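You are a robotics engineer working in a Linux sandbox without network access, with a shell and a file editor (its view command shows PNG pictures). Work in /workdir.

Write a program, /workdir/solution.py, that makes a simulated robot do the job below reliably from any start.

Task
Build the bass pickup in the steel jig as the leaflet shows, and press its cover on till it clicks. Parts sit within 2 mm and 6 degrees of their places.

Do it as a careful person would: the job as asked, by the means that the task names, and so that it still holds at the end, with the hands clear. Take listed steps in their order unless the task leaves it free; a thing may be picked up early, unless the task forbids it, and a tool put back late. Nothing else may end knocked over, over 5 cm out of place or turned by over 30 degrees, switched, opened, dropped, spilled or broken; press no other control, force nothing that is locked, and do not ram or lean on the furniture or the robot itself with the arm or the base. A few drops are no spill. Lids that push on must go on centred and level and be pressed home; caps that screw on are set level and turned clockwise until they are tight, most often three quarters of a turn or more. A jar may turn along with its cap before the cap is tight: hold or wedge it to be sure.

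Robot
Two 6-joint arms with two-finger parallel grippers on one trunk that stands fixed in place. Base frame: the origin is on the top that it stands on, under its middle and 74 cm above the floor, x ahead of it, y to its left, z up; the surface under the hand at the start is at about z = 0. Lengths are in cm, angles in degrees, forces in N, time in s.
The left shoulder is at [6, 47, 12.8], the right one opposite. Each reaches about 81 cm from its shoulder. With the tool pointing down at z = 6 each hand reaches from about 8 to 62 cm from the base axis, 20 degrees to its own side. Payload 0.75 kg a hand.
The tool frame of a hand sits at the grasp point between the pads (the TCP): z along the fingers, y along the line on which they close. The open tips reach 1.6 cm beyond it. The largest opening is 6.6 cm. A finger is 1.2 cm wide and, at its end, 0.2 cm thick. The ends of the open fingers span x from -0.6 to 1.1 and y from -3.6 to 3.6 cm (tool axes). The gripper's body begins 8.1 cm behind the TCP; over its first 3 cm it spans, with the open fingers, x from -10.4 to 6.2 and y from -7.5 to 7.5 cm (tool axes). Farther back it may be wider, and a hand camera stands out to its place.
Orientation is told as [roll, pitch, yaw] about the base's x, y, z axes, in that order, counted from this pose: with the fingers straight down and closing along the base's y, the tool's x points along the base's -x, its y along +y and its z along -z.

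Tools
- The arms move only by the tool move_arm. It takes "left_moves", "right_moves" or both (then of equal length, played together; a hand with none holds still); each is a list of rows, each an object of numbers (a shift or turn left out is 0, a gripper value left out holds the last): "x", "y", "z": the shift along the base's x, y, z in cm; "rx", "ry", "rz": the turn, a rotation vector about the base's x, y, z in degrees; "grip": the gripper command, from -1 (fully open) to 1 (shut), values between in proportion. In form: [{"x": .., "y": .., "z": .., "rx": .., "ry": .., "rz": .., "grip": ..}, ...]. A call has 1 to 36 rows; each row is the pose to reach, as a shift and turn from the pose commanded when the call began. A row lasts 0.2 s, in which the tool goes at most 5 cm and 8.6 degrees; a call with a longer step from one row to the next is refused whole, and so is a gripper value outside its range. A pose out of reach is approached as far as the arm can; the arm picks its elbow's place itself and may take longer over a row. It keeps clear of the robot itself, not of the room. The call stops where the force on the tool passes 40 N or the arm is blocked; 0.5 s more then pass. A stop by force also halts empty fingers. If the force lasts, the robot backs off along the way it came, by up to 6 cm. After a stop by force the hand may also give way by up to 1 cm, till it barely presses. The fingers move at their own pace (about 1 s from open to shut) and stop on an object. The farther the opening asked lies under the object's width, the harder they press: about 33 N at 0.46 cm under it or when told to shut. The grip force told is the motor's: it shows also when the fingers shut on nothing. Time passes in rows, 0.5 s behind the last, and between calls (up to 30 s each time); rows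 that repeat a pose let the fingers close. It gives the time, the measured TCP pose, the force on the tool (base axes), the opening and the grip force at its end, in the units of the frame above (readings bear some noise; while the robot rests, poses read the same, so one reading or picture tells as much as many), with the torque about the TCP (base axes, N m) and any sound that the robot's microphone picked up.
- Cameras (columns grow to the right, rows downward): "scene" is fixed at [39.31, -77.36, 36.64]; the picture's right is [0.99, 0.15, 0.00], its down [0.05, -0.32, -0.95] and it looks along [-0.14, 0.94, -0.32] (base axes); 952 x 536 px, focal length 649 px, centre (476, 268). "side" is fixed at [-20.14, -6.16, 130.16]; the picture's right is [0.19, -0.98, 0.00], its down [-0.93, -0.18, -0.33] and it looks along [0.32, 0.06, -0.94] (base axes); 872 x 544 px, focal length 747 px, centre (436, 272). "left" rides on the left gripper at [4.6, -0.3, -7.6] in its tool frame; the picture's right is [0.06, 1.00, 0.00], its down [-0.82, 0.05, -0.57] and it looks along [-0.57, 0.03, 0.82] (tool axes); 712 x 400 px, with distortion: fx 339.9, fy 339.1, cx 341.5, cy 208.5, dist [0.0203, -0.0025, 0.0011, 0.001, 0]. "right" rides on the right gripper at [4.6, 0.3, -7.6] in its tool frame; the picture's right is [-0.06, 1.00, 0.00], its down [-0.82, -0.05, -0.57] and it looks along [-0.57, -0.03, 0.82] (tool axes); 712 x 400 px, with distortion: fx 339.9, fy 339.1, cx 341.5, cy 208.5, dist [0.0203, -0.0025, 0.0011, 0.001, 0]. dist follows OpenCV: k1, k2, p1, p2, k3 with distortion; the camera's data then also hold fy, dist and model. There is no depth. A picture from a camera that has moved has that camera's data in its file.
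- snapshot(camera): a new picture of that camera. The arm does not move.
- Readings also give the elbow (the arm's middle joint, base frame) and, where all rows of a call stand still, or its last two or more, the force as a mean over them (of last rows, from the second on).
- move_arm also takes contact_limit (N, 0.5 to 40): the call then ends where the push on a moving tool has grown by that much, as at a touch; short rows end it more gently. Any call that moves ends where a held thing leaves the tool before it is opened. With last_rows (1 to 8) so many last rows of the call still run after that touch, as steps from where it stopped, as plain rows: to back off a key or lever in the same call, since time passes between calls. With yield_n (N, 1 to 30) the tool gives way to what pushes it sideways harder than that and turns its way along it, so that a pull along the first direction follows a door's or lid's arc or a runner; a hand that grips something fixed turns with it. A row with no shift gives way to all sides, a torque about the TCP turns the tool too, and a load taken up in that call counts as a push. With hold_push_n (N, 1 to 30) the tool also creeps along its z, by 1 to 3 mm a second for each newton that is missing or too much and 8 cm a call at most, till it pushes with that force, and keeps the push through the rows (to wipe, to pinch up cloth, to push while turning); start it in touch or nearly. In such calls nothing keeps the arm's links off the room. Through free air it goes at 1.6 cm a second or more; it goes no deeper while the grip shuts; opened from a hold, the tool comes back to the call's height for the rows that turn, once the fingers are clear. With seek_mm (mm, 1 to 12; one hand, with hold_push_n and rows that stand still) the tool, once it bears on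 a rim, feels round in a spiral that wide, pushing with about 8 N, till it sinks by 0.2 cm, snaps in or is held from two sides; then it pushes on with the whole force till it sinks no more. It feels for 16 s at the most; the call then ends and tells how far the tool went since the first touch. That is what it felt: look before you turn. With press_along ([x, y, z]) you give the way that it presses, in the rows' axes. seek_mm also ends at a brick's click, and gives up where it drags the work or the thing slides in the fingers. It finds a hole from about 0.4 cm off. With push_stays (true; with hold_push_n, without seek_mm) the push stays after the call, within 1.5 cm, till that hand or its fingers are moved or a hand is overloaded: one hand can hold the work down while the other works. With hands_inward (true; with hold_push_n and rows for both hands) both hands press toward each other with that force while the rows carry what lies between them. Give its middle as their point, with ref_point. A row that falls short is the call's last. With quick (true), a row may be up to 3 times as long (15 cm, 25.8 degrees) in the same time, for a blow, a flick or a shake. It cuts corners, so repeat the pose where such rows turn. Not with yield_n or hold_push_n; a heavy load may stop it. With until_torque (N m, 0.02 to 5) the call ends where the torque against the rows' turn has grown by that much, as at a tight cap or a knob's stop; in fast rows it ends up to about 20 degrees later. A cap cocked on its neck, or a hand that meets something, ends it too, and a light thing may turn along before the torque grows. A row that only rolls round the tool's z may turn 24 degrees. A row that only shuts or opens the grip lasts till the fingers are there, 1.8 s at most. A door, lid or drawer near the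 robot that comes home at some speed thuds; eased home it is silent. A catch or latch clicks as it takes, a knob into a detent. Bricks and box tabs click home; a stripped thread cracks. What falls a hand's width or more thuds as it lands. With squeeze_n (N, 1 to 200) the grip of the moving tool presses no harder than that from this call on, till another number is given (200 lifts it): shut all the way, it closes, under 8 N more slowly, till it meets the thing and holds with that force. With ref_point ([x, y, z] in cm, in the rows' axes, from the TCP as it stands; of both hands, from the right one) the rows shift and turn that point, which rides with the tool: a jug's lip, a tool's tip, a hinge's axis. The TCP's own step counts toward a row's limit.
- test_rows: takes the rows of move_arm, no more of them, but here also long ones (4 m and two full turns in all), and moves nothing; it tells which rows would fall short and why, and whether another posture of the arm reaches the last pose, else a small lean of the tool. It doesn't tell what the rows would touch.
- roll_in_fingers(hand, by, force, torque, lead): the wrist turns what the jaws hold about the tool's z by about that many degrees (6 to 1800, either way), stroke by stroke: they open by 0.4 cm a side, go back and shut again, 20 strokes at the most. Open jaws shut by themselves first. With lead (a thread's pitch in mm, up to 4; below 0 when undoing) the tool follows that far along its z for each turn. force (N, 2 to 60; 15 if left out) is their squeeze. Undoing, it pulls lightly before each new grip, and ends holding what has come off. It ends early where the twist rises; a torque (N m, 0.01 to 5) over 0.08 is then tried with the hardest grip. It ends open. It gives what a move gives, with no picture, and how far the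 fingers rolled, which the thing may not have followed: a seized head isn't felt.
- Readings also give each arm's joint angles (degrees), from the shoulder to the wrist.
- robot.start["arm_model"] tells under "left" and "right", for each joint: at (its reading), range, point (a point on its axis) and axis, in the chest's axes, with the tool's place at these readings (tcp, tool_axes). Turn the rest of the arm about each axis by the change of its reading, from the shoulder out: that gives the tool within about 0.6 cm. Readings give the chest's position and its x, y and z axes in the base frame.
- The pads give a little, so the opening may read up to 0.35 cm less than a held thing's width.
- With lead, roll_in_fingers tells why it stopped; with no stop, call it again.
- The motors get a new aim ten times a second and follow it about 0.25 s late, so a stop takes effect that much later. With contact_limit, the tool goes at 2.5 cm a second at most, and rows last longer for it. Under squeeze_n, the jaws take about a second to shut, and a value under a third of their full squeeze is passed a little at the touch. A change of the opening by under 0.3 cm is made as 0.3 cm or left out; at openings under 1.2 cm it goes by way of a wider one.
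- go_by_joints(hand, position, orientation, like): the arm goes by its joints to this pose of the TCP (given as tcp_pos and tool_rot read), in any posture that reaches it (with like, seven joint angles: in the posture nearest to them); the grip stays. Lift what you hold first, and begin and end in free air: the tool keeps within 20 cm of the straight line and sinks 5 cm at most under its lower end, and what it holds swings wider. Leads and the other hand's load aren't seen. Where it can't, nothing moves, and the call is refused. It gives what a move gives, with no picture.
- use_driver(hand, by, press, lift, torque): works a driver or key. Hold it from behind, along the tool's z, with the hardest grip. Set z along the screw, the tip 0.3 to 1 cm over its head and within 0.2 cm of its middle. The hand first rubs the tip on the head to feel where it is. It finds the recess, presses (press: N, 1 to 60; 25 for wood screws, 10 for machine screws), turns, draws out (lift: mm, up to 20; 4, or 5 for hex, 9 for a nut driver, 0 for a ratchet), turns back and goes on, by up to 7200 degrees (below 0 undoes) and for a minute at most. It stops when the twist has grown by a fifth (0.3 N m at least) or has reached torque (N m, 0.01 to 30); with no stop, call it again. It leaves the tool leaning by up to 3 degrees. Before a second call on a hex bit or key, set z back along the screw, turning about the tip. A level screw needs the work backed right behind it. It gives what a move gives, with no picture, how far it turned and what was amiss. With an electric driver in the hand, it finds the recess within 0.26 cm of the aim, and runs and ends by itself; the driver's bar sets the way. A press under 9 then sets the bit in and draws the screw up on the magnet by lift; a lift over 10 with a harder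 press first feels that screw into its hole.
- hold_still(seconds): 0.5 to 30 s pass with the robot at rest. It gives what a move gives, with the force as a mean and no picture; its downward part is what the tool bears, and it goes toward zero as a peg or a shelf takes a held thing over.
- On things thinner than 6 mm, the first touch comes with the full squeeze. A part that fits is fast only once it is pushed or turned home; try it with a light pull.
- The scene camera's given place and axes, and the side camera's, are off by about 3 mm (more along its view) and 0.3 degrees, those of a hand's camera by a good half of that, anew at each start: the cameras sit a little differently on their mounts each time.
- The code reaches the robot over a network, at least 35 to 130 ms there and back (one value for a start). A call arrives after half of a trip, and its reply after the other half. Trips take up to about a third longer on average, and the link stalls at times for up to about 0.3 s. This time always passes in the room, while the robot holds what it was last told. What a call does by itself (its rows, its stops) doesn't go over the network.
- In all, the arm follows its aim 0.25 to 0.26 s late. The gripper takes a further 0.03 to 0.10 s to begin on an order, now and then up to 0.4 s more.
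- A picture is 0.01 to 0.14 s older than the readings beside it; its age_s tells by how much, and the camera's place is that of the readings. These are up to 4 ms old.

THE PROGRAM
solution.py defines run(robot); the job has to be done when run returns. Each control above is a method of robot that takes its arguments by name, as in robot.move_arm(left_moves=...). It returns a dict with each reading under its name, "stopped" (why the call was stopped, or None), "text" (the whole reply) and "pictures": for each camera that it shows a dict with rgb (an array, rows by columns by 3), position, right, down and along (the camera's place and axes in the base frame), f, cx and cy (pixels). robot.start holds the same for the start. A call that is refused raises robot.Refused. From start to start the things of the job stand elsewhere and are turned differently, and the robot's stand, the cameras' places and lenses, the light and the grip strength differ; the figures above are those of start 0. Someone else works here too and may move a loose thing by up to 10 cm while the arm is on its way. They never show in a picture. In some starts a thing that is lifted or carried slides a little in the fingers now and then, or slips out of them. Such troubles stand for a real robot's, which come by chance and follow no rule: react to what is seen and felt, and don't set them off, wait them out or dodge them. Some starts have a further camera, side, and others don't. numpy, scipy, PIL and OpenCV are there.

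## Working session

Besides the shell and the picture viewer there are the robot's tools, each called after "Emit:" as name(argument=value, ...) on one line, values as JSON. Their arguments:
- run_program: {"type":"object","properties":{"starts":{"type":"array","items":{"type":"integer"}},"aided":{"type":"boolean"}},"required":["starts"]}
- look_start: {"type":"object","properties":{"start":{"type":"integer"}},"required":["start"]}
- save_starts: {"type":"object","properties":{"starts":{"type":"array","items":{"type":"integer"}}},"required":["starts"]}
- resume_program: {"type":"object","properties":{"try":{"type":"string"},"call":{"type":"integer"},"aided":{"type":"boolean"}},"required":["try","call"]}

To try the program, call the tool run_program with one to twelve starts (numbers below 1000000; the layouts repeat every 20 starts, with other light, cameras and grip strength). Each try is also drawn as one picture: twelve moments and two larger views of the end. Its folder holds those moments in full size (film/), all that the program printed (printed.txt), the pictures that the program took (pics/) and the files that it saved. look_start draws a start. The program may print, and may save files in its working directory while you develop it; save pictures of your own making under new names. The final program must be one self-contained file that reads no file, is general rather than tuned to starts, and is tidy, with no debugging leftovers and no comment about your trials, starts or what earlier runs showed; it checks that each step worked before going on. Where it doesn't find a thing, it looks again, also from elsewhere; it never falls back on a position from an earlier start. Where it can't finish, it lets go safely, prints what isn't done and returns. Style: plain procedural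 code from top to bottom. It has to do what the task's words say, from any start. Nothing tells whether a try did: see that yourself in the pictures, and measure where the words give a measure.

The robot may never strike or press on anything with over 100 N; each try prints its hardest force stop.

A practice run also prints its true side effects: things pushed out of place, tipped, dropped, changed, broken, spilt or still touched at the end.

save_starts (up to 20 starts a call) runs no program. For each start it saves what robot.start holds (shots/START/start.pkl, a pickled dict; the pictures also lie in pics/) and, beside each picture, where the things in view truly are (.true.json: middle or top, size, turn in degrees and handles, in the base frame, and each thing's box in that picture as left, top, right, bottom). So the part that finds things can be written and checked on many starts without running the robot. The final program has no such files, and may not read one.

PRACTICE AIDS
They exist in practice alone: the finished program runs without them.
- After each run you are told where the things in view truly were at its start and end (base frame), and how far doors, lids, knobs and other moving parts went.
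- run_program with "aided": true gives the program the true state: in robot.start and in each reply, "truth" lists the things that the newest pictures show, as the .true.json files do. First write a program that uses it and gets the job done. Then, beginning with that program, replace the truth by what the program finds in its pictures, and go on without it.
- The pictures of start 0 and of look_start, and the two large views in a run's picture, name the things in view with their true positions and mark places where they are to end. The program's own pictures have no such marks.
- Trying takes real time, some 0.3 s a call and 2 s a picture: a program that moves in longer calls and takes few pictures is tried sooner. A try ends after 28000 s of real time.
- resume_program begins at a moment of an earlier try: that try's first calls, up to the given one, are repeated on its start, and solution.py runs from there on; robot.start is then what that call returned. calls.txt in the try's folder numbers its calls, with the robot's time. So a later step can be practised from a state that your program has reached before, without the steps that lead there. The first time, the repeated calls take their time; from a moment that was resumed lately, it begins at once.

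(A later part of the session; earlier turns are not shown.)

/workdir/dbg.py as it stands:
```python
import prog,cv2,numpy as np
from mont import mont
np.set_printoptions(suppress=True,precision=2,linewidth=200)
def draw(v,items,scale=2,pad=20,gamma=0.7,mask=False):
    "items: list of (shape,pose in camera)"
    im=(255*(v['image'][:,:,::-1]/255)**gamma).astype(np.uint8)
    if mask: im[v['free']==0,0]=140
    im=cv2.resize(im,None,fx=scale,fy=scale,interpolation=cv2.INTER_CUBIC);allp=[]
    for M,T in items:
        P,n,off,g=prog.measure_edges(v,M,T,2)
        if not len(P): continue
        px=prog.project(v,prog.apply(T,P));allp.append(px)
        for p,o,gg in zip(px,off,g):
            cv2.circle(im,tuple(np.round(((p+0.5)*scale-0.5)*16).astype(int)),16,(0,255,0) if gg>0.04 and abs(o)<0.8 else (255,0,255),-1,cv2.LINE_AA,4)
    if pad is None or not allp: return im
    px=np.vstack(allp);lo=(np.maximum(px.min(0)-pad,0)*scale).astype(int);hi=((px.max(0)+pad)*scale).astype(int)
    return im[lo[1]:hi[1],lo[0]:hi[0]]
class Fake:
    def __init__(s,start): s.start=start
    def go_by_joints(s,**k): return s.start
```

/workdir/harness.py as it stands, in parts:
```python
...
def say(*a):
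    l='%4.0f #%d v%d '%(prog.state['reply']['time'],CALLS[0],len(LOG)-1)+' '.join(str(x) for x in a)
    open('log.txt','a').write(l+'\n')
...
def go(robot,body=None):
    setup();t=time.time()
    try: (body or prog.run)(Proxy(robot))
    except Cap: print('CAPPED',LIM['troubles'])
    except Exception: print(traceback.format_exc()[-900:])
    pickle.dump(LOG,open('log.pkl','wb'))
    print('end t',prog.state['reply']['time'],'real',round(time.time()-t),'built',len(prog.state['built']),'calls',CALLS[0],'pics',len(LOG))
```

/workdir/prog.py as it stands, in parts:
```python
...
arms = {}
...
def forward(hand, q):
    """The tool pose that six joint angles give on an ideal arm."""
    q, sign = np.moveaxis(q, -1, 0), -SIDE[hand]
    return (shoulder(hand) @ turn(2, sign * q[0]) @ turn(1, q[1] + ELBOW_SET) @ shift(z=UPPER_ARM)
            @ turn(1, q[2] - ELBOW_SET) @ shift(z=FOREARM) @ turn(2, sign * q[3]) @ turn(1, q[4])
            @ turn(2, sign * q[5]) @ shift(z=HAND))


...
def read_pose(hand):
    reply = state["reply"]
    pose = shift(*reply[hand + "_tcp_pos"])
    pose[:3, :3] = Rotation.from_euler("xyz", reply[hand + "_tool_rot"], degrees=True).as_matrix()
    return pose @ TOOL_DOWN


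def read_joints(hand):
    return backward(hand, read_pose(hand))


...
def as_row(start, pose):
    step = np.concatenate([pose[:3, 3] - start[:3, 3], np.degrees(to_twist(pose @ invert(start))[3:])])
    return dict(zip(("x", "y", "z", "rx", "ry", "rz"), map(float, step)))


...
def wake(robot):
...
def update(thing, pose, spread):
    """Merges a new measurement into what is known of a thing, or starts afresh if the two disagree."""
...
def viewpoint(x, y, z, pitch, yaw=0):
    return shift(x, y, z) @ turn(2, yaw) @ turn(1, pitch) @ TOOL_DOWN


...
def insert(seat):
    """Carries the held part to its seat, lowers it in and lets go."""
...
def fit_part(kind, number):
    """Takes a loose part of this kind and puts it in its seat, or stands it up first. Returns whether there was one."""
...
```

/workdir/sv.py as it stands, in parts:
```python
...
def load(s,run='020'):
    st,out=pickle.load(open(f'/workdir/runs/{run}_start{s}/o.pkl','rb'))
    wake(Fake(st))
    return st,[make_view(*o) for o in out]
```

```bash
cd /workdir; cat parts/p7*.py
```

```text
# ---------------------------------------------------------------- taking and putting down

def outline(kind, pose):
    return apply(pose, block_corners(np.array(block(0, 0, SIZE[kind][0] / 2, SIZE[kind][1] / 2, 0, SIZE[kind][2]))))


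def holds(hand, kind):
    return -0.45 < read_opening(hand) - SIZE[kind][1] < 0.3


def turned_about(pose, pivot, axis, angles):
    return pose @ shift(*pivot) @ turn(axis, np.array(angles)) @ shift(*-np.array(pivot))


def see_again(view, thing):
    """Finds a loose thing again in a close view. Returns how far it is from where it was taken to be."""
    kind, camera, before = thing["kind"], camera_pose(view), middle_of(thing)
    expected = invert(camera) @ thing["pose"]
    if "pole" in kind:
        matches = [match for seen, match in spot_poles(view, thing["pose"][2, 3])
                   if seen == kind and np.linalg.norm((match["pose"] - expected)[:3, 3]) < 1.2]
    else:
        top, lean = (0, 0, SIZE[kind][2]), thing.get("lean", 0.02 if kind == "bar" else 0.1)
        poses = turned_about(expected, top, 0, (0, -15, 15, -30, 30) if kind == "coil" else (0,))
        match = locate(view, MODELS[kind], poses, [0.5, 0.5, 0.35, lean, lean, 0.08], int(300 / expected[2, 3]), 2 * len(poses), top)
        matches = [match] if match["share"] > 0.55 and match["count"] > 0.3 * len(MODELS[kind]["edges"]) else []
    if not matches:
        return np.inf
    update(thing, camera @ matches[0]["pose"], spread_of(view, kind, matches[0]))
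    return np.linalg.norm(middle_of(thing) - before)


def rest_on_level(thing):
    """A pole's height is hard to see, but it rests either on the table or on a board."""
    height, spread = thing["pose"][2, 3], thing["spread"]
    if "pole" in thing["kind"] and height < BOARD + 0.6:
        gain = spread[:3, 2] / (spread[2, 2] + 0.1 ** 2)
        thing["pose"] = thing["pose"] @ shift(*gain * ((BOARD if height > BOARD / 2 else 0) - height))


def approach(thing, seat):
    """Goes to a thing and looks at it from closer and closer. Returns the hand, grasp and opening for it."""
    kept, sure = None, False
    for _ in range(7):
        hand, grasp, opening = plan_grasp(thing, seat, kept)
        tool = thing["pose"] @ grasp
        near = kept and kept[0] == hand and np.linalg.norm(to_twist(invert(kept[1]) @ tool) * [1, 1, 1, 5, 5, 5]) < 2.5
        if near and sure:
            return hand, grasp, opening
        if near:
            glide(hand, thing["pose"] @ shift(z=1.8) @ grasp, max(opening, 3.4))
        else:
            take_turn(hand)
            travel(hand, shift(z=6) @ tool, WIDEST)
        view = look(hand)
        change = see_again(view, thing)
        if change > 2:
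            break
        if near:
            rest_on_level(thing)
        else:
            notice([view], skip=thing)
        kept, sure = (hand, tool), near and change < 0.4
    forget(thing)
    look_about(middle_of(thing))
    raise Trouble("the %s is not where it was" % thing["kind"])


def pick_up(thing, seat):
    """Takes a thing. What is held is noted as the hand, the kind of part and the tool's pose in its frame."""
    kind = thing["kind"]
    hand, grasp, opening = approach(thing, seat)
    set_opening(hand, opening, 2)
    glide(hand, thing["pose"] @ shift(z=0.7) @ grasp)
    glide(hand, thing["pose"] @ grasp, pace=0.5)
    settle(hand, thing["pose"] @ grasp, PINCH, 0.12, 0.12, 3)
    reached = invert(thing["pose"]) @ tool_now(hand)
    reached = reached @ shift(y=(invert(reached) @ grasp)[1, 3])
    forget(thing)
    state["held"] = hand, kind, turn(2, np.degrees(np.arctan2(grasp[0, 1], grasp[1, 1]))) @ reached
    set_opening(hand, 0)
    if not holds(hand, kind):
        raise Trouble("the fingers missed the %s" % kind)


def let_go(gap):
    hand, kind, _ = state.pop("held")
    set_opening(hand, min(max(SIZE[kind][1], read_opening(hand)) + gap, WIDEST))
    glide(hand, shift(z=3.5) @ tool_now(hand))


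def put_down(*later_grasps):
    """Sets what is held on a clear patch of the table."""
    hand, kind, grasp = state["held"]
    place = clear_place(hand, kind, (grasp, *later_grasps))
    travel(hand, shift(z=1.2) @ place @ grasp, load=outline(kind, invert(grasp)))
    glide(hand, shift(z=-0.05) @ place @ grasp, pace=0.35)
    settle(hand, place @ grasp, invert(grasp)[:3, 3], 0.3, 0.12)
    if not holds(hand, kind):
        raise Trouble("the %s slipped out of the fingers" % kind)
    let_go(0.8)
    state["things"].append({"kind": kind, "pose": place, "spread": np.diag([0.4, 0.4, 0.1, 0.02, 0.02, 0.1]) ** 2, "merit": 1})


def stand_up():
    """Stands a pole that was taken lying. If the hand could not lean far enough for that, lays it where it can."""
    hand, kind, grasp = state["held"]
    if tilt(grasp @ TOOL_DOWN) > STANDING_PITCH - 6:
        state["held"] = hand, "pole", shift(z=0.9) @ turn(1, -90) @ shift(z=-0.475) @ grasp
        put_down()
    else:
        put_down(grasp_pose(kind, 0, 0, STANDING_PITCH, 0))


def choose(kind, seat):
    """The surest loose part of this kind that a hand can take. Looks over the table again while there is none."""
    for attempt in range(4):
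        if attempt:
            state["things"] = [thing for thing in state["things"] if kind not in thing["kind"] or "lean" in thing]
            search(kind, attempt)
        for thing in sorted(loose(kind), key=lambda thing: ("lean" not in thing, thing["kind"] != kind, -thing["merit"])):
            try:
                plan_grasp(thing, seat)
                return thing
            except Trouble as trouble:
                print(trouble)
                for other in state["things"]:
                    if kind not in other["kind"] and np.linalg.norm(middle_of(other) - middle_of(thing)) < 6:
                        forget(other)
    return None


# ---------------------------------------------------------------- seeing the work

PLAY = shift(*grid([-0.12, 0, 0.12], [-0.12, 0, 0.12]))


def moved_model(shape, pose):
    edges = shape["edges"]
    corners = [apply(pose, block_corners(box)) for box in shape["blocks"]]
    return model([np.c_[apply(pose, edges[:, :3]), edges[:, 3:6] @ pose[:3, :3].T, edges[:, 6:]]],
                 [[*points.min(0), *points.max(0)] for points in corners])


def work_model(names):
    """The edges of the jig or of built parts in the frame of the work, hidden by all that stands there."""
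    shapes = {step: moved_model(MODELS[step[0]], seat_of(*step)) for step in state["built"]}
    shapes["jig"] = moved_model(MODELS["jig"], invert(state["offset"]))
    edges = np.vstack([shapes[name]["edges"] for name in names])
    return model([edges[edges[:, 2] > 1.95]], np.vstack([shape["blocks"] for shape in shapes.values()]), PLAY)


def is_clear(match):
    return match["count"] > 20 and match["share"] > 0.5


def note_offset(change, share=1.0):
    """Notes that the base plate sits a little differently in the jig than was thought."""
    pose = state["offset"] @ from_twist(to_twist(change) * share)
    state["offset"] = shift(*np.clip(pose[:2, 3], -0.17, 0.17)) @ turn(2, np.clip(heading(pose), -2, 2))


def see_work(view, kind, seat, pose):
    """The work's pose in the camera's frame, going by the part that bears a seat and leaving out the one at a pose."""
    view, built = without(view, [outline(kind, pose)], 5), state["built"]
    expected = invert(camera_pose(view)) @ work_pose()
    whole = track(view, work_model(["jig"] + built), [expected], [0.2, 0.2, 0.1, 0.006, 0.006, 0.01], 14)
    if whole["share"] < 0.35 or whole["count"] < 15:
        raise Trouble("the work in the jig cannot be made out")
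    if not built:
        return whole["pose"]
    shape, doubt = work_model(built), [0.1, 0.1, 0.02, 0.002, 0.002, 0.012]
    parts = unslipped(view, shape, fit(view, shape, whole["pose"], doubt, reaches=(3, 2, 2)), doubt)
    if not is_clear(parts):
        return whole["pose"]
    jig = fit(view, work_model(["jig"]), whole["pose"], doubt)
    if is_clear(jig):
        note_offset(invert(jig["pose"]) @ parts["pose"], 0.5)
    bearers = [("coil", int(seat[1, 3] < 0))] if kind == "pole" else [step for step in built if step[0] != "bar"]
    bearer = fit(view, work_model(bearers), parts["pose"], [0.04, 0.04, 0.01, 0.001, 0.001, 0.006], reaches=(3, 2, 2))
    return (bearer if is_clear(bearer) else parts)["pose"]


def see_seated(view, kind, seat):
    """The pose of a part at or near its seat, in the seat's frame, or None if it does not show there."""
    work = see_work(view, kind, seat, invert(camera_pose(view)) @ work_pose() @ seat)
    around = moved_model(work_model(["jig"]), invert(seat))["blocks"]
    shape = dict(MODELS[kind], blocks=np.vstack([MODELS[kind]["blocks"], around]))
    match = track(view, shape, [work @ seat], [0.3, 0.3, 0.3, 0.06, 0.06, 0.06], 20, (0, 0, SIZE[kind][2]))
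    return invert(work @ seat) @ match["pose"] if match["share"] > 0.55 else None


def sits_well(kind, error):
    """Whether every end of a part is close to where it belongs."""
    ends = np.array([[x, y, 2] for x, y in ((1, 0), (-1, 0), (0, 1), (0, -1))]) * SIZE[kind] / 2
    miss = apply(error, ends) - ends
    sideways, upward = {"coil": (0.3, 0.42), "cover": (0.3, 0.55)}.get(kind, (0.2, 0.22))
    return abs(miss[:, :2]).max() < sideways and miss[:, 2].max() < upward


def holds_pole(view, seat):
    """Whether a hole in a coil shows the bright end of a pole rather than its dark depth. None if it is hidden."""
    pose = see_work(view, "pole", seat, invert(camera_pose(view)) @ work_pose() @ seat) @ seat
    lights = []
    for points in (np.vstack([edge_circle(0, 0, 1.8, radius, 12) for radius in (0.12, 0.28)]), edge_circle(0, 0, 1.4, 0.85, 24)):
        pixels = project(view, apply(pose, points[:, :3]))
        free = is_free(view, pixels)
        if free.mean() < 0.7:
            return None
        x, y = np.round(pixels[free]).astype(int).T
        lights.append(view["image"][y, x].mean(1))
    return bool(np.percentile(lights[0], 30) > 0.7 * np.median(lights[1]))


def is_seated(view, kind, number):
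    if kind == "pole":
        return holds_pole(view, seat_of(kind, number))
    error = see_seated(view, kind, seat_of(kind, number))
    return error is not None and sits_well(kind, error)


def review(kind):
    """Looks down on the work and, where two views agree, corrects the list of built parts of a kind."""
    doubted = [(kind, number) for number in range(NEEDED[kind]) if kind == "pole" or (kind, number) not in state["built"]]
    for aside in (-2, 2):
        views = look_at(state["jig"][0], state["jig"][1] + aside, 11)
        doubted = [step for step in doubted for view in views if is_seated(view, *step) == (step not in state["built"])]
        if not doubted:
            return
    state["built"] = [step for step in STEPS if (step in state["built"]) != (step in doubted)]


# ---------------------------------------------------------------- building

# The heights over its seat at which a part has to pass something closely.
RIMS = {"plate": [0.25], "bar": [0.38], "coil": [0.75], "pole": [1.4], "cover": [2.2, 0.9]}
STEPS = [(kind, number) for kind in ("plate", "bar", "coil", "pole", "cover") for number in range(NEEDED[kind])]


def see_held(view):
    """Measures anew how the held part sits in the fingers."""
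    hand, kind, grasp = state["held"]
    pinch, mount = apply(grasp, [PINCH])[0], camera_mount(hand)
    if kind == "pole":
        shape, pitches, doubt = HELD_POLE, (0, -10, 10, -20, 20, -32, 32), [0.2, 0.03, 0.12, 0.02, 0.06, 0.005]
    else:
        shape, pitches, doubt = MODELS[kind], (0, -7, 7, -14, 14), [0.25, 0.05, 0.15, 0.05, 0.06, 0.03]
    match = track(view, shape, turned_about(invert(grasp @ mount), pinch, 1, pitches), doubt, 20, pinch)
    if match["share"] < 0.5:
        raise Trouble("the %s cannot be made out in the fingers" % kind)
    state["held"] = hand, kind, invert(mount @ match["pose"])


def pole_has_shifted(view):
    hand, _, grasp = state["held"]
    expected, top = invert(grasp @ camera_mount(hand)), (0, 0, 1.8)
    match = fit(view, POLE_TOP, expected, [0.1, 0.03, 0.03, 0.01, 0.01, 0.005], top, (4, 3, 2))
    return match["share"] < 0.4 or np.linalg.norm(apply(match["pose"], [top]) - apply(expected, [top])) > 0.1


def take_aim(seat, measure, wary=False):
    """Looks at the held part and its seat. Returns the seat's pose and the part's miss, sideways and upward."""
    hand, kind, _ = state["held"]
    view = look(hand)
    if not holds(hand, kind):
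        raise Trouble("the %s slipped out of the fingers" % kind)
    if measure:
        see_held(view)
    part = invert(state["held"][2] @ camera_mount(hand))
    aim = see_work(view, kind, seat, part) @ seat
    miss = to_twist(invert(aim) @ part)
    sideways = np.hypot(*miss[:2]) + abs(miss[5]) * max(SIZE[kind][0] - 1, 0) / 2
    return camera_pose(view) @ aim, np.inf if wary and pole_has_shifted(view) else sideways, miss[2]


def release_height(seat):
    """How far over its seat the held part is when the opening fingers just have room."""
    _, kind, grasp = state["held"]
    lifts = np.arange(0, 1.1, 0.04)
    free = room_around(shift(z=lifts) @ work_pose() @ seat @ grasp, SIZE[kind][1] + GAP_TO_LET_GO) > 0.1
    if not free.any() or lifts[np.argmax(free)] > RIMS[kind][-1] + 0.15:
        raise Trouble("the %s is held so that the fingers have no room" % kind)
    return lifts[np.argmax(free)]


def first_stop(seat):
    """The tool's pose for a first look: over the seat or, for a pole, with the jig's bright steel behind it."""
    hand, kind, grasp = state["held"]
    part = shift(z=RIMS[kind][0] + 1.2) @ seat
    if kind == "pole":
        middle, eye = part[:3, 3] + [0, 0, 0.9], (part @ grasp @ camera_mount(hand))[:3, 3]
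        behind = eye + (middle - eye) * (eye[2] - 2) / (eye[2] - middle[2])
        aside = shift(y=np.sign(seat[1, 3]) * 3.5 - behind[1]) @ part
        if reachable(joints_for(hand, work_pose() @ aside @ grasp)):
            part = aside
    return work_pose() @ part @ grasp


def lower(seat, aim, rim, wary):
    """Lowers the held part. Returns its height once it is past a rim or would drop past it, and None if it catches."""
    hand, kind, grasp = state["held"]
    depth = max(release_height(seat), rim - 0.55)
    glide(hand, shift(z=depth) @ aim @ grasp, pace=0.3, learn=0)
    for step in range(3):
        aim, sideways, height = take_aim(seat, kind != "pole", wary)
        grasp = state["held"][2]
        if (height < rim - 0.27 and sideways < 0.22) or \
                (depth > rim - 0.45 and height < rim + 0.1 and sideways < 0.08 + 0.015 * step):
            return height
        if step == 2 or sideways > (0.14 if kind == "pole" else 0.35):
            break
        if kind != "pole" and sideways > 0.08:
            settle(hand, shift(z=height) @ aim @ grasp, invert(grasp)[:3, 3], 0.04, 1, 1)
        if height > depth + 0.2 and (kind == "pole" or sideways < 0.08 or height > rim + 0.1):
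            glide(hand, shift(z=depth - height) @ tool_now(hand), pace=0.3, learn=0)
    glide(hand, shift(z=max(rim + 0.7 - height, 0.3)) @ tool_now(hand), pace=0.6)
    return None


def pass_rim(seat, rim):
    """Lines the held part up by what the camera shows and lowers it past a rim. Returns its height then."""
    hand, kind, _ = state["held"]
    for attempt in range(5):
        if attempt and kind == "pole":
            glide(hand, first_stop(seat))
        aim, sideways, height = take_aim(seat, True)
        wary = kind == "pole" and attempt < 3
        for step in range(3):
            if sideways == np.inf or (sideways < 0.08 + 0.02 * step and height < rim + 0.6):
                break
            grasp = state["held"][2]
            hover = shift(z=rim + 0.35) @ aim @ grasp
            if sideways > 0.3 or height > rim + 0.6:
                glide(hand, hover, pace=0.5)
            settle(hand, hover, invert(grasp)[:3, 3], 0.06, 0.22)
            aim, sideways, height = take_aim(seat, kind != "pole", wary)
        if sideways > 0.25:
            glide(hand, shift(z=0.5) @ tool_now(hand))
            continue
        height = lower(seat, aim, rim, wary)
        if height is not None:
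            return height
    raise Trouble("the %s does not go into its seat" % kind)


def insert(seat):
    """Carries the held part to its seat, lowers it in and lets go."""
    hand, kind, grasp = state["held"]
    seat = seat @ plan_placing(hand, kind, grasp, work_pose() @ seat)[1]
    travel(hand, first_stop(seat), load=outline(kind, invert(grasp)))
    for rim in RIMS[kind]:
        height = pass_rim(seat, rim)
    lift = release_height(seat)
    if lift + 0.2 < height < rim - 0.27 and kind != "cover":
        glide(hand, shift(z=lift - height) @ tool_now(hand), pace=0.35, learn=0)
    let_go(GAP_TO_LET_GO)


def look_for_lost(kind, place):
    if np.linalg.norm(place[:2] - state["jig"][:2]) < 12:
        review(kind)
    look_about(place)


def inspect(kind, number):
    """Checks the part that was just let go. One that sits badly is listed as a loose thing again."""
    hand, seat = state["working"], seat_of(kind, number)
    set_opening(hand, WIDEST)
    view = look(hand)
    error = (np.eye(4) if holds_pole(view, seat) else None) if kind == "pole" else see_seated(view, kind, seat)
    if error is None:
        look_for_lost(kind, (work_pose() @ seat)[:3, 3])
        raise Trouble("the %s does not show in its seat" % kind)
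    if not sits_well(kind, error):
        state["things"].append({"kind": kind, "pose": work_pose() @ seat @ error, "merit": 1, "lean": 0.1,
                                "spread": np.diag([0.2, 0.2, 0.2, 0.1, 0.1, 0.05]) ** 2})
        raise Trouble("the %s sits badly" % kind)
    if kind == "plate":
        note_offset(error)
    state["built"].append((kind, number))
    if kind == "pole" and not missing(kind):
        review(kind)


def free_hand():
    """After some trouble: puts down what is still held, or looks for what was lost."""
    if "held" in state:
        hand, kind, _ = state["held"]
        if holds(hand, kind):
            put_down()
        else:
            place = tool_now(hand)[:3, 3]
            let_go(GAP_TO_TAKE)
            look_for_lost(kind.split()[-1], place)


def steps_left():
    return [step for step in STEPS if step not in state["built"]]


def fit_part(kind, number):
    """Takes a loose part of this kind and puts it in its seat, or stands it up first. Returns whether there was one."""
    seat = seat_of(kind, number)
    thing = choose(kind, work_pose() @ seat)
    if thing is None:
        return False
    pick_up(thing, work_pose() @ seat)
    if thing["kind"] == "lying pole":
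        stand_up()
    else:
        insert(seat)
        inspect(kind, number)
    return True


def build():
    """Fits the parts in their order, and goes on after troubles for as long as the work gains ground."""
    most, rounds = 0, 0
    while rounds < 12:
        try:
            free_hand()
            if not steps_left() or not fit_part(*steps_left()[0]):
                return
        except Trouble as trouble:
            print(trouble)
        rounds = 0 if len(state["built"]) > most else rounds + 1
        most = max(most, len(state["built"]))


def press_cover():
    """Presses on the middle of the cover with the shut fingertips. Returns whether it clicked."""
    seat = work_pose() @ seat_of("cover", 0)
    spin, pitch = grid([0, 180, 90, 270], [0, -8, 8, -16, 16, -24, 24])
    presses = shift(z=SIZE["cover"][2]) @ turn(2, spin) @ turn(1, pitch) @ TOOL_DOWN @ shift(*-PINCH)
    tools = seat @ presses
    cost = (pitch / 12) ** 2 + 0.5 * (spin % 180 > 0) + crowding_cost(room_around(shift(z=1) @ tools, 0))
    costs = {hand: cost + posture_cost(hand, tools) + 0.4 * (hand != state["working"]) for hand in SIDE}
    hand = min(costs, key=lambda hand: costs[hand].min())
    best = costs[hand].argmin()
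    take_turn(hand)
    for force in (22, 26, 30):
        travel(hand, shift(z=3) @ tools[best], WIDEST)
        view = look(hand)
        cover = track(view, MODELS["cover"], [invert(camera_pose(view)) @ seat], [0.3, 0.3, 0.3, 0.03, 0.03, 0.03], 20)
        set_opening(hand, 0)
        glide(hand, shift(z=0.1) @ camera_pose(view) @ cover["pose"] @ presses[best], pace=0.6)
        state["reply"] = state["robot"].move_arm(**{hand + "_moves": [{"z": 0}] * 20}, hold_push_n=force)
        sound = str(state["reply"].get("heard"))
        back_off(hand)
        if "snap" in sound or "click" in sound:
            return True
    return False


def run(robot):
    wake(robot)
    try:
        survey()
        build()
        free_hand()
        if steps_left():
            print("Not done:", ", ".join("%s %d" % (kind, number + 1) for kind, number in steps_left()))
        elif press_cover():
            print("The pickup is built and its cover has clicked home.")
        else:
            print("Not done: the cover was pressed, but no click was heard.")
    except Trouble as trouble:
        print("Not done:", trouble)
    park(state["working"])
```

```bash
cd /workdir; cat harness.py lg.py ed.py build.py
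```

```text
"dev only: logs what prog does"
import sys,time,pickle,copy,traceback,builtins;sys.path.insert(0,'/workdir')
import numpy as np,prog,cv2
cv2.setNumThreads(1)
class Cap(BaseException): pass
LIM={'t0':time.time(),'troubles':0,'max':9,'real':2700}
np.set_printoptions(suppress=True,precision=2,linewidth=200)
LOG=[];CALLS=[0];LINES=[];TRUTH=[[]]
NAME={'plate':'base plate','bar':'ferrite bar','coil':'wound coil','pole':'pole piece','lying pole':'pole piece','cover':'pickup cover'}
def say(*a):
    l='%4.0f #%d v%d '%(prog.state['reply']['time'],CALLS[0],len(LOG)-1)+' '.join(str(x) for x in a)
    open('log.txt','a').write(l+'\n')
def snap_state(): return copy.deepcopy(({k:v for k,v in prog.state.items() if k not in('robot','reply')},prog.arms))
def wrap(name,after=None,before=None):
    if not hasattr(prog,name): return
    f=getattr(prog,name)
    def g(*a,**k):
        if before: before(*a,**k)
        try: r=f(*a,**k)
        except prog.Trouble as e:
            if not getattr(e,'said',0): say('TROUBLE in',name,e);e.said=1;LIM['troubles']+=name!='plan_grasp'
            raise
        if after: after(r,*a,**k)
        return r
    setattr(prog,name,g)
class Proxy:
    def __init__(s,r): s.r=r;s.start=r.start;s.Refused=r.Refused
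    def __getattr__(s,n):
        f=getattr(s.r,n)
        def g(**k):
            if LIM['troubles']>LIM['max'] or time.time()-LIM['t0']>LIM['real']: raise Cap()
            CALLS[0]+=1;r=f(**k)
            if n=='snapshot':
                h=k['camera'];p=dict(r['pictures'][h]);import cv2
                p['png']=cv2.imencode('.png',p.pop('rgb'),[cv2.IMWRITE_PNG_COMPRESSION,1])[1];TRUTH[0]=r.get('truth') or []
                LOG.append(dict(hand=h,pic=p,q=prog.read_joints(h) if h in prog.SIDE else 0,opening=prog.read_opening(h) if h in prog.SIDE else 0,state=snap_state(),fits=[],truth=r.get('truth'),call=CALLS[0],by=sys._getframe(2).f_code.co_name))
            elif 'hold_push_n' in k: say('PUSH',k['hold_push_n'],r.get('heard'),r['stopped'],r['left_force'],r['right_force'])
            elif r.get('stopped') or r.get('heard'):
                say('REPLY',n,r.get('stopped'),r.get('heard'))
            return r
        return g
def tw(T):
    t=prog.to_twist(T);return 'mm %s deg %s'%(np.round(t[:3]*10,1),np.round(np.degrees(t[3:]),1))
def tr(kind,pose):
    T=TRUTH[0]['things'] if isinstance(TRUTH[0],dict) else TRUTH[0]
    m=prog.apply(pose,[[0,0,0.9 if kind=='plate' else prog.SIZE[kind][2]/2]])[0]
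    T=[t for t in T if t.get('name')==NAME[kind]]
    if not T: return ''
    t=min(T,key=lambda t:np.linalg.norm(m-t['centre']));return '| est-true %s tilt %.0f/%s'%(np.round(m-t['centre'],1),prog.tilt(pose),t.get('tilt'))
def setup():
    best={};P=prog;S=prog.state
    def mer(r,m): best.setdefault('l',[]).append((r,m['share'],m['count']))
    wrap('merit',mer)
    def b():
        m=max(best.get('l',[(0,0,0)]));return 'sh %.2f/%d'%m[1:]
    def clr(*a,**k): best.clear()
    def keep(tag,shape,pose): LOG[-1]['fits'].append((tag,shape,pose))
    N={}
    def work(r,v,*a): keep('work',P.work_model(['jig']+S['built']),r);N['work']='work %s off %s %s'%(np.round((P.invert(P.work_pose())@P.camera_pose(v)@r)[:3,3]*10,1),np.round(S['offset'][:2,3]*10,1),b())
    wrap('see_work',work,clr)
    def h0(v): clr();N['g']=S['held'][2]
    def held(r,v):
        h,k,g=S['held'];keep('held',P.HELD_POLE if k=='pole' else P.MODELS[k],P.invert(g@P.camera_mount(h)))
        say('   held',tw(N['g']@P.invert(g)),b(),'pinch',P.apply(g,[P.PINCH])[0],'w',v['opening'])
    wrap('see_held',held,h0)
    wrap('take_aim',lambda r,*a:say('  aim side %.2f h %.2f'%r[1:],N['work'],tr(S['held'][1],P.tool_now(S['held'][0])@P.invert(S['held'][2])),'F',S['reply'][S['held'][0]+'_force']))
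    wrap('see_again',lambda r,v,t:(keep('again',t['kind'],P.invert(P.camera_pose(v))@t['pose']),say('  again %.2f'%r,t['kind'],P.middle_of(t),b(),tr(t['kind'],t['pose']))),clr)
    wrap('settle',lambda r,*a,**k:say('   settle mm',np.round(r[:3]*10,1),np.round(np.degrees(r[3:]),1)))
    wrap('pick_up',lambda r,t,*a:say(' picked',S['held'][0],'w',P.read_opening(S['held'][0]),'pinch',P.apply(S['held'][2],[P.PINCH])[0],'axis',S['held'][2][:3,2],'q',P.read_joints(S['held'][0]).round(0)))
    wrap('release_height',lambda r,*a:say('   lift %.2f'%r))
    wrap('clear_place',lambda r,h,k,g:say(' place',k,r[:2,3],round(P.heading(r))))
    wrap('see_seated',lambda r,v,k,s:(r is not None and keep('insp',k,LOG[-1]['fits'][-1][2]@s@r),say(' seated',k,None if r is None else tw(r),b(),tr(k,P.work_pose()@s@(np.eye(4) if r is None else r)))))
    wrap('holds_pole',lambda r,v,s:say(' hole',s[:2,3],r))
    wrap('review',lambda r,k:say(' reviewed',k,[n for kk,n in S['built'] if kk==k]))
    wrap('lower',lambda r,*a:say('  lowered',r))
    def check(k='press',n=0):
        say('PART',k,n);pickle.dump(snap_state(),open('ck_%d.pkl'%CALLS[0],'wb'))
    wrap('fit_part',None,check);wrap('press_cover',lambda r:say('clicked',r),check)
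    def things(): return ' '.join('%s%s%.2f'%(t['kind'][:2],np.round(P.middle_of(t),1),t['merit']) for t in S['things'])
    wrap('survey',lambda r:say('survey jig',S['jig'],'leaflet',np.round(S['leaflet'],1),[(p[:2,3],round(P.heading(p)),h) for p,h in S['boards']],[len(P.arms[h]['jig sightings']) for h in P.SIDE],things()))
    wrap('look_about',lambda r,p:say(' looked about',p,things()))
    wrap('search',lambda r,*a:say(' searched',a,things()))
    for n in ('insert','glide','travel','send','plan_grasp','approach','inspect','put_down'): wrap(n)
def go(robot,body=None):
    setup();t=time.time()
    try: (body or prog.run)(Proxy(robot))
    except Cap: print('CAPPED',LIM['troubles'])
    except Exception: print(traceback.format_exc()[-900:])
    pickle.dump(LOG,open('log.pkl','wb'))
    print('end t',prog.state['reply']['time'],'real',round(time.time()-t),'built',len(prog.state['built']),'calls',CALLS[0],'pics',len(LOG))
import sys;sys.path.insert(0,'/workdir')
import pickle,glob,cv2,numpy as np,prog
from dbg import *
def getlog(run,s): return pickle.load(open(glob.glob(f'/workdir/runs/{int(run):03d}_start{s}')[0]+'/log.pkl','rb'))
def restore(e):
    import copy
    st,ar=copy.deepcopy(e['state']);prog.state.clear();prog.state.update(st);prog.arms.clear();prog.arms.update(ar)
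def view(e,keepstate=False):
    if not keepstate: restore(e)
    h=e['hand'];q=e['q'] if 'q' in e else prog.backward(h,prog.picture_pose(e['pic'])@prog.invert(prog.arms[h]['mount']))
    keep=prog.read_joints,prog.read_opening;prog.read_joints=lambda h:q;prog.read_opening=lambda h:e['opening']
    v=prog.make_view(h,dict(e['pic'],rgb=cv2.imdecode(e['pic']['png'],1)));prog.read_joints,prog.read_opening=keep
    return v
def shp(s): return prog.MODELS[s] if isinstance(s,str) else s
if __name__=='__main__':
    # lg.py RUN START SCALE[:x0:y0:x1:y1] k...
    L=getlog(sys.argv[1],sys.argv[2]);ks=[int(k) for k in sys.argv[4:]];a=sys.argv[3].split(':');sc=float(a[0])
    x0,y0,x1,y1=[int(int(v)*sc) for v in (a[1:] or (0,0,712,400))]
    ims=[draw(view(L[k]),[(shp(f[1]),f[2]) for f in L[k]['fits']],scale=sc,pad=None)[y0:y1,x0:x1] for k in ks]
    mont(ims,max(1,int(1600/(x1-x0))),'/workdir/tmp/v.png',1,ks)
def sub(p,old,new):
    p=find(p);s=open(p).read();assert s.count(old)==1,(old,s.count(old));open(p,'w').write(s.replace(old,new))
def between(p,a,b,new):
    p=find(p);s=open(p).read();i=s.index(a);j=s.index(b,i) if b else len(s);open(p,'w').write(s[:i]+new+s[j:])
def find(n):
    import glob;return glob.glob(f'/workdir/parts/p{n}_*.py')[0]
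import glob
open('/workdir/prog.py','w').write(''.join(open(f).read() for f in sorted(glob.glob('/workdir/parts/p*.py'))).rstrip()+'\n')
```

```bash
cd /workdir; ls runs/027_start13; grep -n "TROUBLE\|PART\|REPLY\|picked" runs/027_start13/log.txt | head -40; sed -n 80,110p runs/027_start13/calls.txt | cut -c1-400
```

```text
calls.txt
ck_107.pkl
ck_116.pkl
ck_125.pkl
ck_134.pkl
ck_143.pkl
ck_152.pkl
ck_161.pkl
ck_170.pkl
ck_180.pkl
ck_59.pkl
ck_87.pkl
ck_98.pkl
film
film.png
log.pkl
log.txt
pics
printed.txt
solution.py
2: 113 #59 v22 PART plate 0
6: 142 #68 v24  picked left w 4.48 pinch [-3.97  0.    0.71] axis [ 0.14  0.   -0.99] q [ 51.   8. 121.  -7.  59. 147.]
24: 172 #87 v30 PART bar 0
27: 193 #98 v32 TROUBLE in send the left arm was stopped: it fell short
28: 193 #98 v32 PART bar 0
31: 205 #107 v34 TROUBLE in send the left arm was stopped: it fell short
32: 205 #107 v34 PART bar 0
35: 218 #116 v36 TROUBLE in send the left arm was stopped: it fell short
36: 218 #116 v36 PART bar 0
39: 232 #125 v38 TROUBLE in send the left arm was stopped: it fell short
40: 232 #125 v38 PART bar 0
43: 245 #134 v40 TROUBLE in send the left arm was stopped: it fell short
44: 245 #134 v40 PART bar 0
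47: 258 #143 v42 TROUBLE in send the left arm was stopped: it fell short
48: 258 #143 v42 PART bar 0
51: 271 #152 v44 TROUBLE in send the left arm was stopped: it fell short
52: 271 #152 v44 PART bar 0
55: 284 #161 v46 TROUBLE in send the left arm was stopped: it fell short
56: 284 #161 v46 PART bar 0
59: 297 #170 v48 TROUBLE in send the left arm was stopped: it fell short
60: 297 #170 v48 PART bar 0
63: 312 #180 v50 TROUBLE in send the left arm was stopped: it fell short
64: 312 #180 v50 PART bar 0
80 164.0 s move_arm
81 164.1 s snapshot
82 166.3 s move_arm
83 166.4 s snapshot
84 168.5 s move_arm
85 170.9 s move_arm
86 172.5 s move_arm
87 172.7 s snapshot
88 176.8 s move_arm
89 180.0 s move_arm
90 182.2 s move_arm
91 182.3 s snapshot
92 185.7 s move_arm
93 185.8 s snapshot
94 187.4 s move_arm
95 189.4 s move_arm
96 190.6 s move_arm
97 192.0 s move_arm
98 192.9 s go_by_joints
99 194.8 s move_arm
100 195.0 s snapshot
101 198.1 s move_arm
102 198.2 s snapshot
103 199.7 s move_arm
104 201.8 s move_arm
105 203.2 s move_arm
106 204.6 s move_arm
107 205.4 s go_by_joints
108 207.4 s move_arm
109 207.5 s snapshot
110 210.7 s move_arm
```

```bash
cd /workdir; grep -n "TROUBLE\|PART\|REPLY\|picked" runs/027_start16/log.txt | head -30;  grep -n "TROUBLE\|PART\|REPLY\|picked" runs/027_start6/log.txt | head -50
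```

```text
2: 128 #64 v23 PART plate 0
5: 154 #71 v26 TROUBLE in approach the plate is not where it was
6: 154 #71 v26 PART plate 0
10: 176 #80 v28  picked left w 4.48 pinch [-3.94 -0.    0.69] axis [ 0.28  0.   -0.96] q [ 68.  13. 115.  -5.  68. 158.]
31: 209 #101 v35 PART bar 0
34: 227 #111 v37 TROUBLE in send the left arm was stopped: it fell short
35: 227 #111 v37 PART bar 0
37: 234 #116 v38 TROUBLE in send the left arm was stopped: it fell short
38: 234 #116 v38 PART bar 0
40: 240 #121 v39 TROUBLE in send the left arm was stopped: it fell short
41: 240 #121 v39 PART bar 0
43: 247 #126 v40 TROUBLE in send the left arm was stopped: it fell short
44: 247 #126 v40 PART bar 0
46: 254 #131 v41 TROUBLE in send the left arm was stopped: it fell short
47: 254 #131 v41 PART bar 0
49: 260 #136 v42 TROUBLE in send the left arm was stopped: it fell short
50: 260 #136 v42 PART bar 0
52: 267 #141 v43 TROUBLE in send the left arm was stopped: it fell short
53: 267 #141 v43 PART bar 0
55: 274 #146 v44 TROUBLE in send the left arm was stopped: it fell short
56: 274 #146 v44 PART bar 0
58: 281 #151 v45 TROUBLE in send the left arm was stopped: it fell short
59: 281 #151 v45 PART bar 0
2: 123 #64 v23 PART plate 0
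6: 149 #72 v25  picked left w 4.48 pinch [-3.98  0.    0.66] axis [ 0.28  0.   -0.96] q [ 51.  -5. 138. -12.  36.  88.]
18: 170 #85 v29 PART bar 0
22: 191 #96 v31  picked left w 1.07 pinch [0.03 0.   0.61] axis [-0.53  0.15 -0.84] q [ 73. -11. 153.  64.  19. 111.]
40: 217 #113 v37 PART bar 1
44: 232 #122 v39  picked left w 1.07 pinch [-0.05  0.    0.51] axis [-0.28  0.   -0.96] q [ 73.  -6. 140.  11.  33. 158.]
62: 257 #138 v45 PART coil 0
66: 281 #149 v47  picked left w 2.15 pinch [ 0.5  -0.    1.02] axis [-0.41 -0.   -0.91] q [ 71.  14. 115. -26.  58. -64.]
78: 306 #163 v51 PART coil 1
82: 320 #171 v53  picked left w 2.15 pinch [-0.95  0.    0.94] axis [ 0.14  0.   -0.99] q [ 68. -13. 144.   2.  48. 137.]
100: 345 #187 v59 PART pole 0
104: 366 #198 v61  picked left w 0.81 pinch [-0.1  -0.    1.35] axis [-0.41  0.   -0.91] q [ 70.  46.  58.  12.  55. 156.]
114: 385 #209 v65 PART pole 1
118: 407 #219 v67  picked right w 0.81 pinch [-0.01  0.    1.28] axis [-0.28  0.   -0.96] q [ 57.  22.  99.  -7.  74. -31.]
136: 448 #243 v75 PART pole 2
140: 465 #252 v77  picked right w 0.81 pinch [ 0.02 -0.    1.33] axis [-0.27  0.   -0.96] q [ 38.  -1. 133.  13.  62.  29.]
150: 486 #263 v81 PART pole 3
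151: 494 #267 v81 TROUBLE in send the right arm was stopped: it fell short
152: 494 #267 v81 PART pole 3
153: 497 #270 v81 TROUBLE in send the right arm was stopped: it fell short
154: 497 #270 v81 PART pole 3
155: 501 #273 v81 TROUBLE in send the right arm was stopped: it fell short
156: 501 #273 v81 PART pole 3
157: 504 #276 v81 TROUBLE in send the right arm was stopped: it fell short
158: 504 #276 v81 PART pole 3
159: 508 #279 v81 TROUBLE in send the right arm was stopped: it fell short
160: 508 #279 v81 PART pole 3
161: 512 #282 v81 TROUBLE in send the right arm was stopped: it fell short
162: 512 #282 v81 PART pole 3
163: 516 #285 v81 TROUBLE in send the right arm was stopped: it fell short
164: 516 #285 v81 PART pole 3
165: 520 #288 v81 TROUBLE in send the right arm was stopped: it fell short
166: 520 #288 v81 PART pole 3
167: 523 #291 v81 TROUBLE in send the right arm was stopped: it fell short
168: 523 #291 v81 PART pole 3
169: 527 #294 v81 TROUBLE in send the right arm was stopped: it fell short
170: 527 #294 v81 PART pole 3
```

```bash
cd /workdir; python3 - <<'E'
import re
s=open('harness.py').read()
s=s.replace("""            elif r.get('stopped') or r.get('heard'):""","""            elif n=='move_arm' and ('short' in r['text'] or 'reach' in r['text']): say('SHORT',[l for l in r['text'].split('\\n') if 'short' in l or 'reach' in l],[prog.read_joints(h).round(0) for h in prog.SIDE if h+'_moves' in k],[prog.read_pose(h)[:3,3] for h in prog.SIDE if h+'_moves' in k])
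            elif r.get('stopped') or r.get('heard'):""")
s+='''
def resume(robot,path):
    st,ar=pickle.load(open(path,'rb'));prog.state.clear();prog.state.update(st,robot=robot,reply=robot.start);prog.arms.clear();prog.arms.update(ar)
'''
open('harness.py','w').write(s)
E
cat > solution.py <<'E'
import sys;sys.path.insert(0,'/workdir')
import harness,prog
def body(robot):
    harness.resume(robot,'/workdir/runs/027_start13/ck_87.pkl')
    try: prog.fit_part('bar',0)
    except prog.Trouble as e: print(e)
    print(open('log.txt').read())
def run(robot): harness.go(robot,body)
E
```

```text
(no output)
```

Emit:
resume_program(try="027_start13", call=87)

```text
start 13: the program ran to its end; ended at 193 s after 11 calls; force stops 0; side effects: none; picture: runs/028_start13/film.png
truly, at the start (base frame, cm): base plate middle [26.6, 28.1, 1.8], turned -88.0 degrees; ferrite bar middle [8.0, 27.3, 2.0], turned -88.0 degrees; wound coil middle [28.9, 36.9, 1.5], turned -157.0 degrees; ferrite bar middle [12.6, 27.5, 2.0], turned -88.0 degrees; wound coil middle [20.8, 27.8, 1.6], turned -88.0 degrees; pole piece middle [15.8, -21.9, 0.9], turned 131.0 degrees; pole piece middle [0.8, -20.3, 0.9], turned 49.0 degrees; pole piece middle [2.3, -16.7, 0.9], turned -101.0 degrees; pole piece middle [10.3, -25.1, 0.9], turned 7.0 degrees; pole piece middle [16.7, -14.4, 1.8], turned -115.0 degrees; pole piece middle [17.1, -17.8, 1.8], turned -83.0 degrees; pole piece middle [24.3, -20.0, 1.8], turned 42.0 degrees; pole piece middle [15.0, -4.2, 1.8], turned 118.0 degrees; pickup cover middle [24.7, -12.3, 2.1], turned -176.0 degrees; leaflet middle [42.8, 11.1, 13.3], turned -91.0 degrees; pole board middle [17.0, -12.5, 0.7], turned -90.0 degrees
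truly, at the end (base frame, cm): base plate middle [15.0, 8.0, 2.6], turned 90.0 degrees; ferrite bar middle [8.0, 27.3, 2.0], turned -88.0 degrees; wound coil middle [28.9, 36.9, 1.5], turned -157.0 degrees; ferrite bar middle [12.6, 27.5, 2.0], turned -88.0 degrees; wound coil middle [20.8, 27.8, 1.6], turned -88.0 degrees; pole piece middle [15.8, -21.9, 0.9], turned 131.0 degrees; pole piece middle [0.8, -20.3, 0.9], turned 49.0 degrees; pole piece middle [2.3, -16.7, 0.9], turned -101.0 degrees; pole piece middle [10.3, -25.1, 0.9], turned 7.0 degrees; pole piece middle [16.7, -14.4, 1.8], turned -115.0 degrees; pole piece middle [17.1, -17.8, 1.8], turned -83.0 degrees; pole piece middle [24.3, -20.0, 1.8], turned 42.0 degrees; pole piece middle [15.0, -4.2, 1.8], turned 118.0 degrees; pickup cover middle [24.7, -12.3, 2.1], turned -176.0 degrees; coil board middle [17.8, 27.7, 0.8], turned -88.0 degrees; steel pickup jig middle [15.0, 8.0, 1.0], turned -90.0 degrees
the left arm was stopped: it fell short
 173 #0 v-1 PART bar 0
 182 #4 v0   again 0.05 bar [ 8.35 27.12  2.  ] sh 0.82/65 
 185 #6 v1   again 0.01 bar [ 8.35 27.13  2.  ] sh 0.80/65 
 189 #9 v1 SHORT ["left hand out of reach, approached as far as the arm can: row 4 (row 4: the arm would meet the robot's body; short by 0.4 cm and 0.0 degrees)"] [array([ 75., -29., 157.,  12.,  40., 158.])] [array([ 8.38, 28.35,  4.01])]
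 193 #11 v1 TROUBLE in send the left arm was stopped: it fell short

end t 192.6 real 11 built 1 calls 11 pics 2
```

View /workdir/runs/028_start13/film.png

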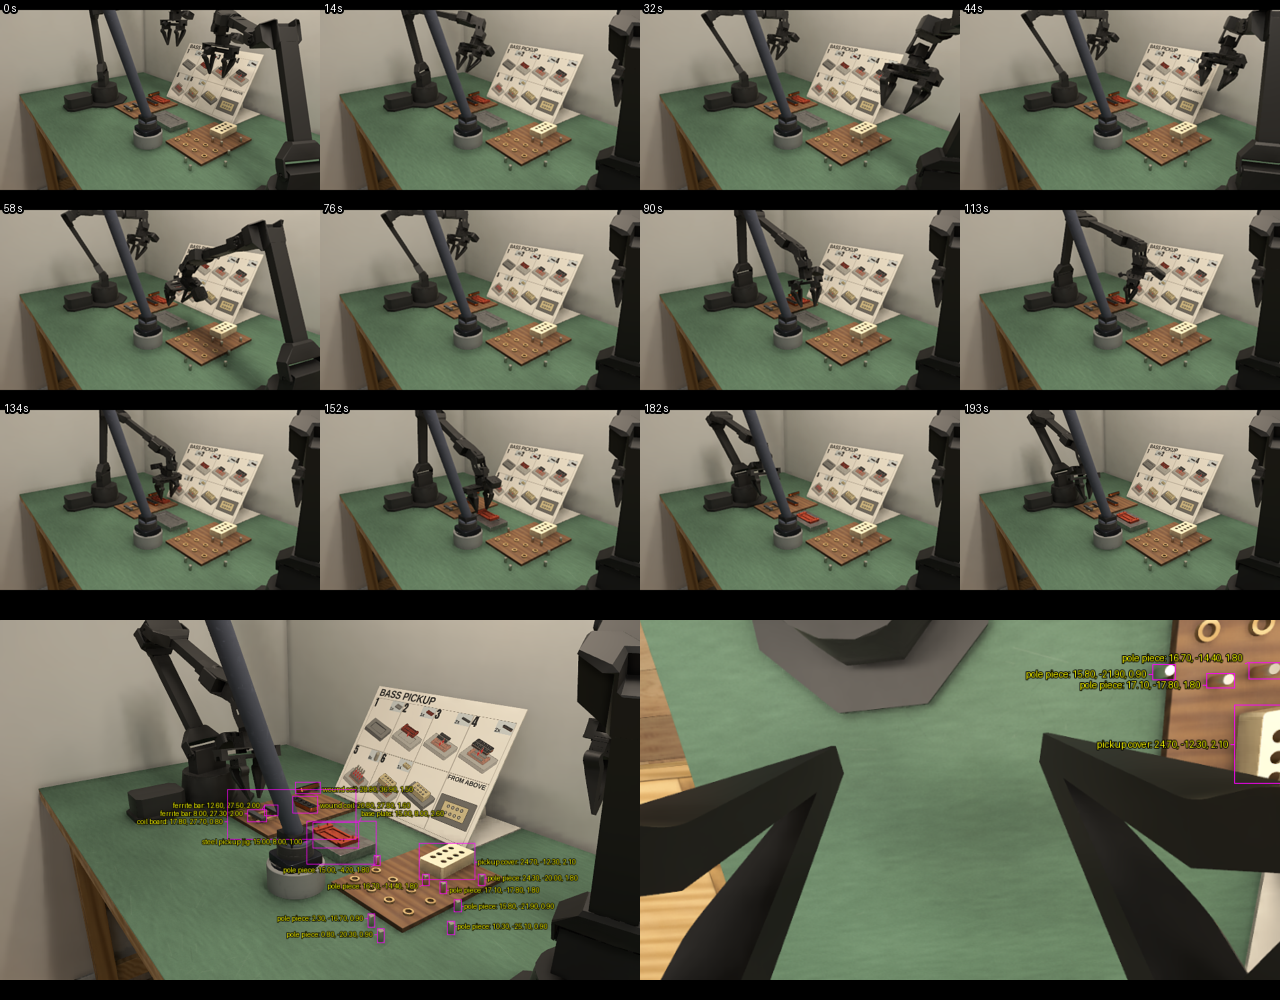

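```bash
cd /workdir; cat > solution.py <<'E'
import sys;sys.path.insert(0,'/workdir')
import harness,prog,numpy as np,time
from prog import *
def test(robot,hand,qs=None,poses=None):
    start=forward(hand,arms[hand]['command'])
    if poses is None: poses=forward(hand,np.array(qs,float))
    return robot.test_rows(**{hand+'_moves':[as_row(start,p) for p in poses]})
def body(robot):
    wake(robot)
    t=time.time()
    r=test(robot,'left',[[w,-29,157,12,40,158] for w in (40,50,60,70,72,74,75,76,77,78,80,90)]);print({k:v for k,v in r.items()},time.time()-t)
    r=test(robot,'left',[[w,10,110,0,60,50] for w in (40,50,60,70,72,74,75,76,77,78,80,90,100,110,120)]);print(r['text'],time.time()-t)
    r=test(robot,'right',poses=[viewpoint(0.8,-20.3,2.5,0)]);print(r['text'],time.time()-t)
    r=test(robot,'right',poses=[viewpoint(0.8,-20.3,2.5,0,90)]);print(r['text'],time.time()-t)
    r=test(robot,'right',poses=[viewpoint(0.8,-20.3,2.5,30)]);print(r['text'],time.time()-t)
    print(robot.start['arm_model']['left'])
def run(robot): harness.go(robot,body)
E
```

```text
(no output)
```

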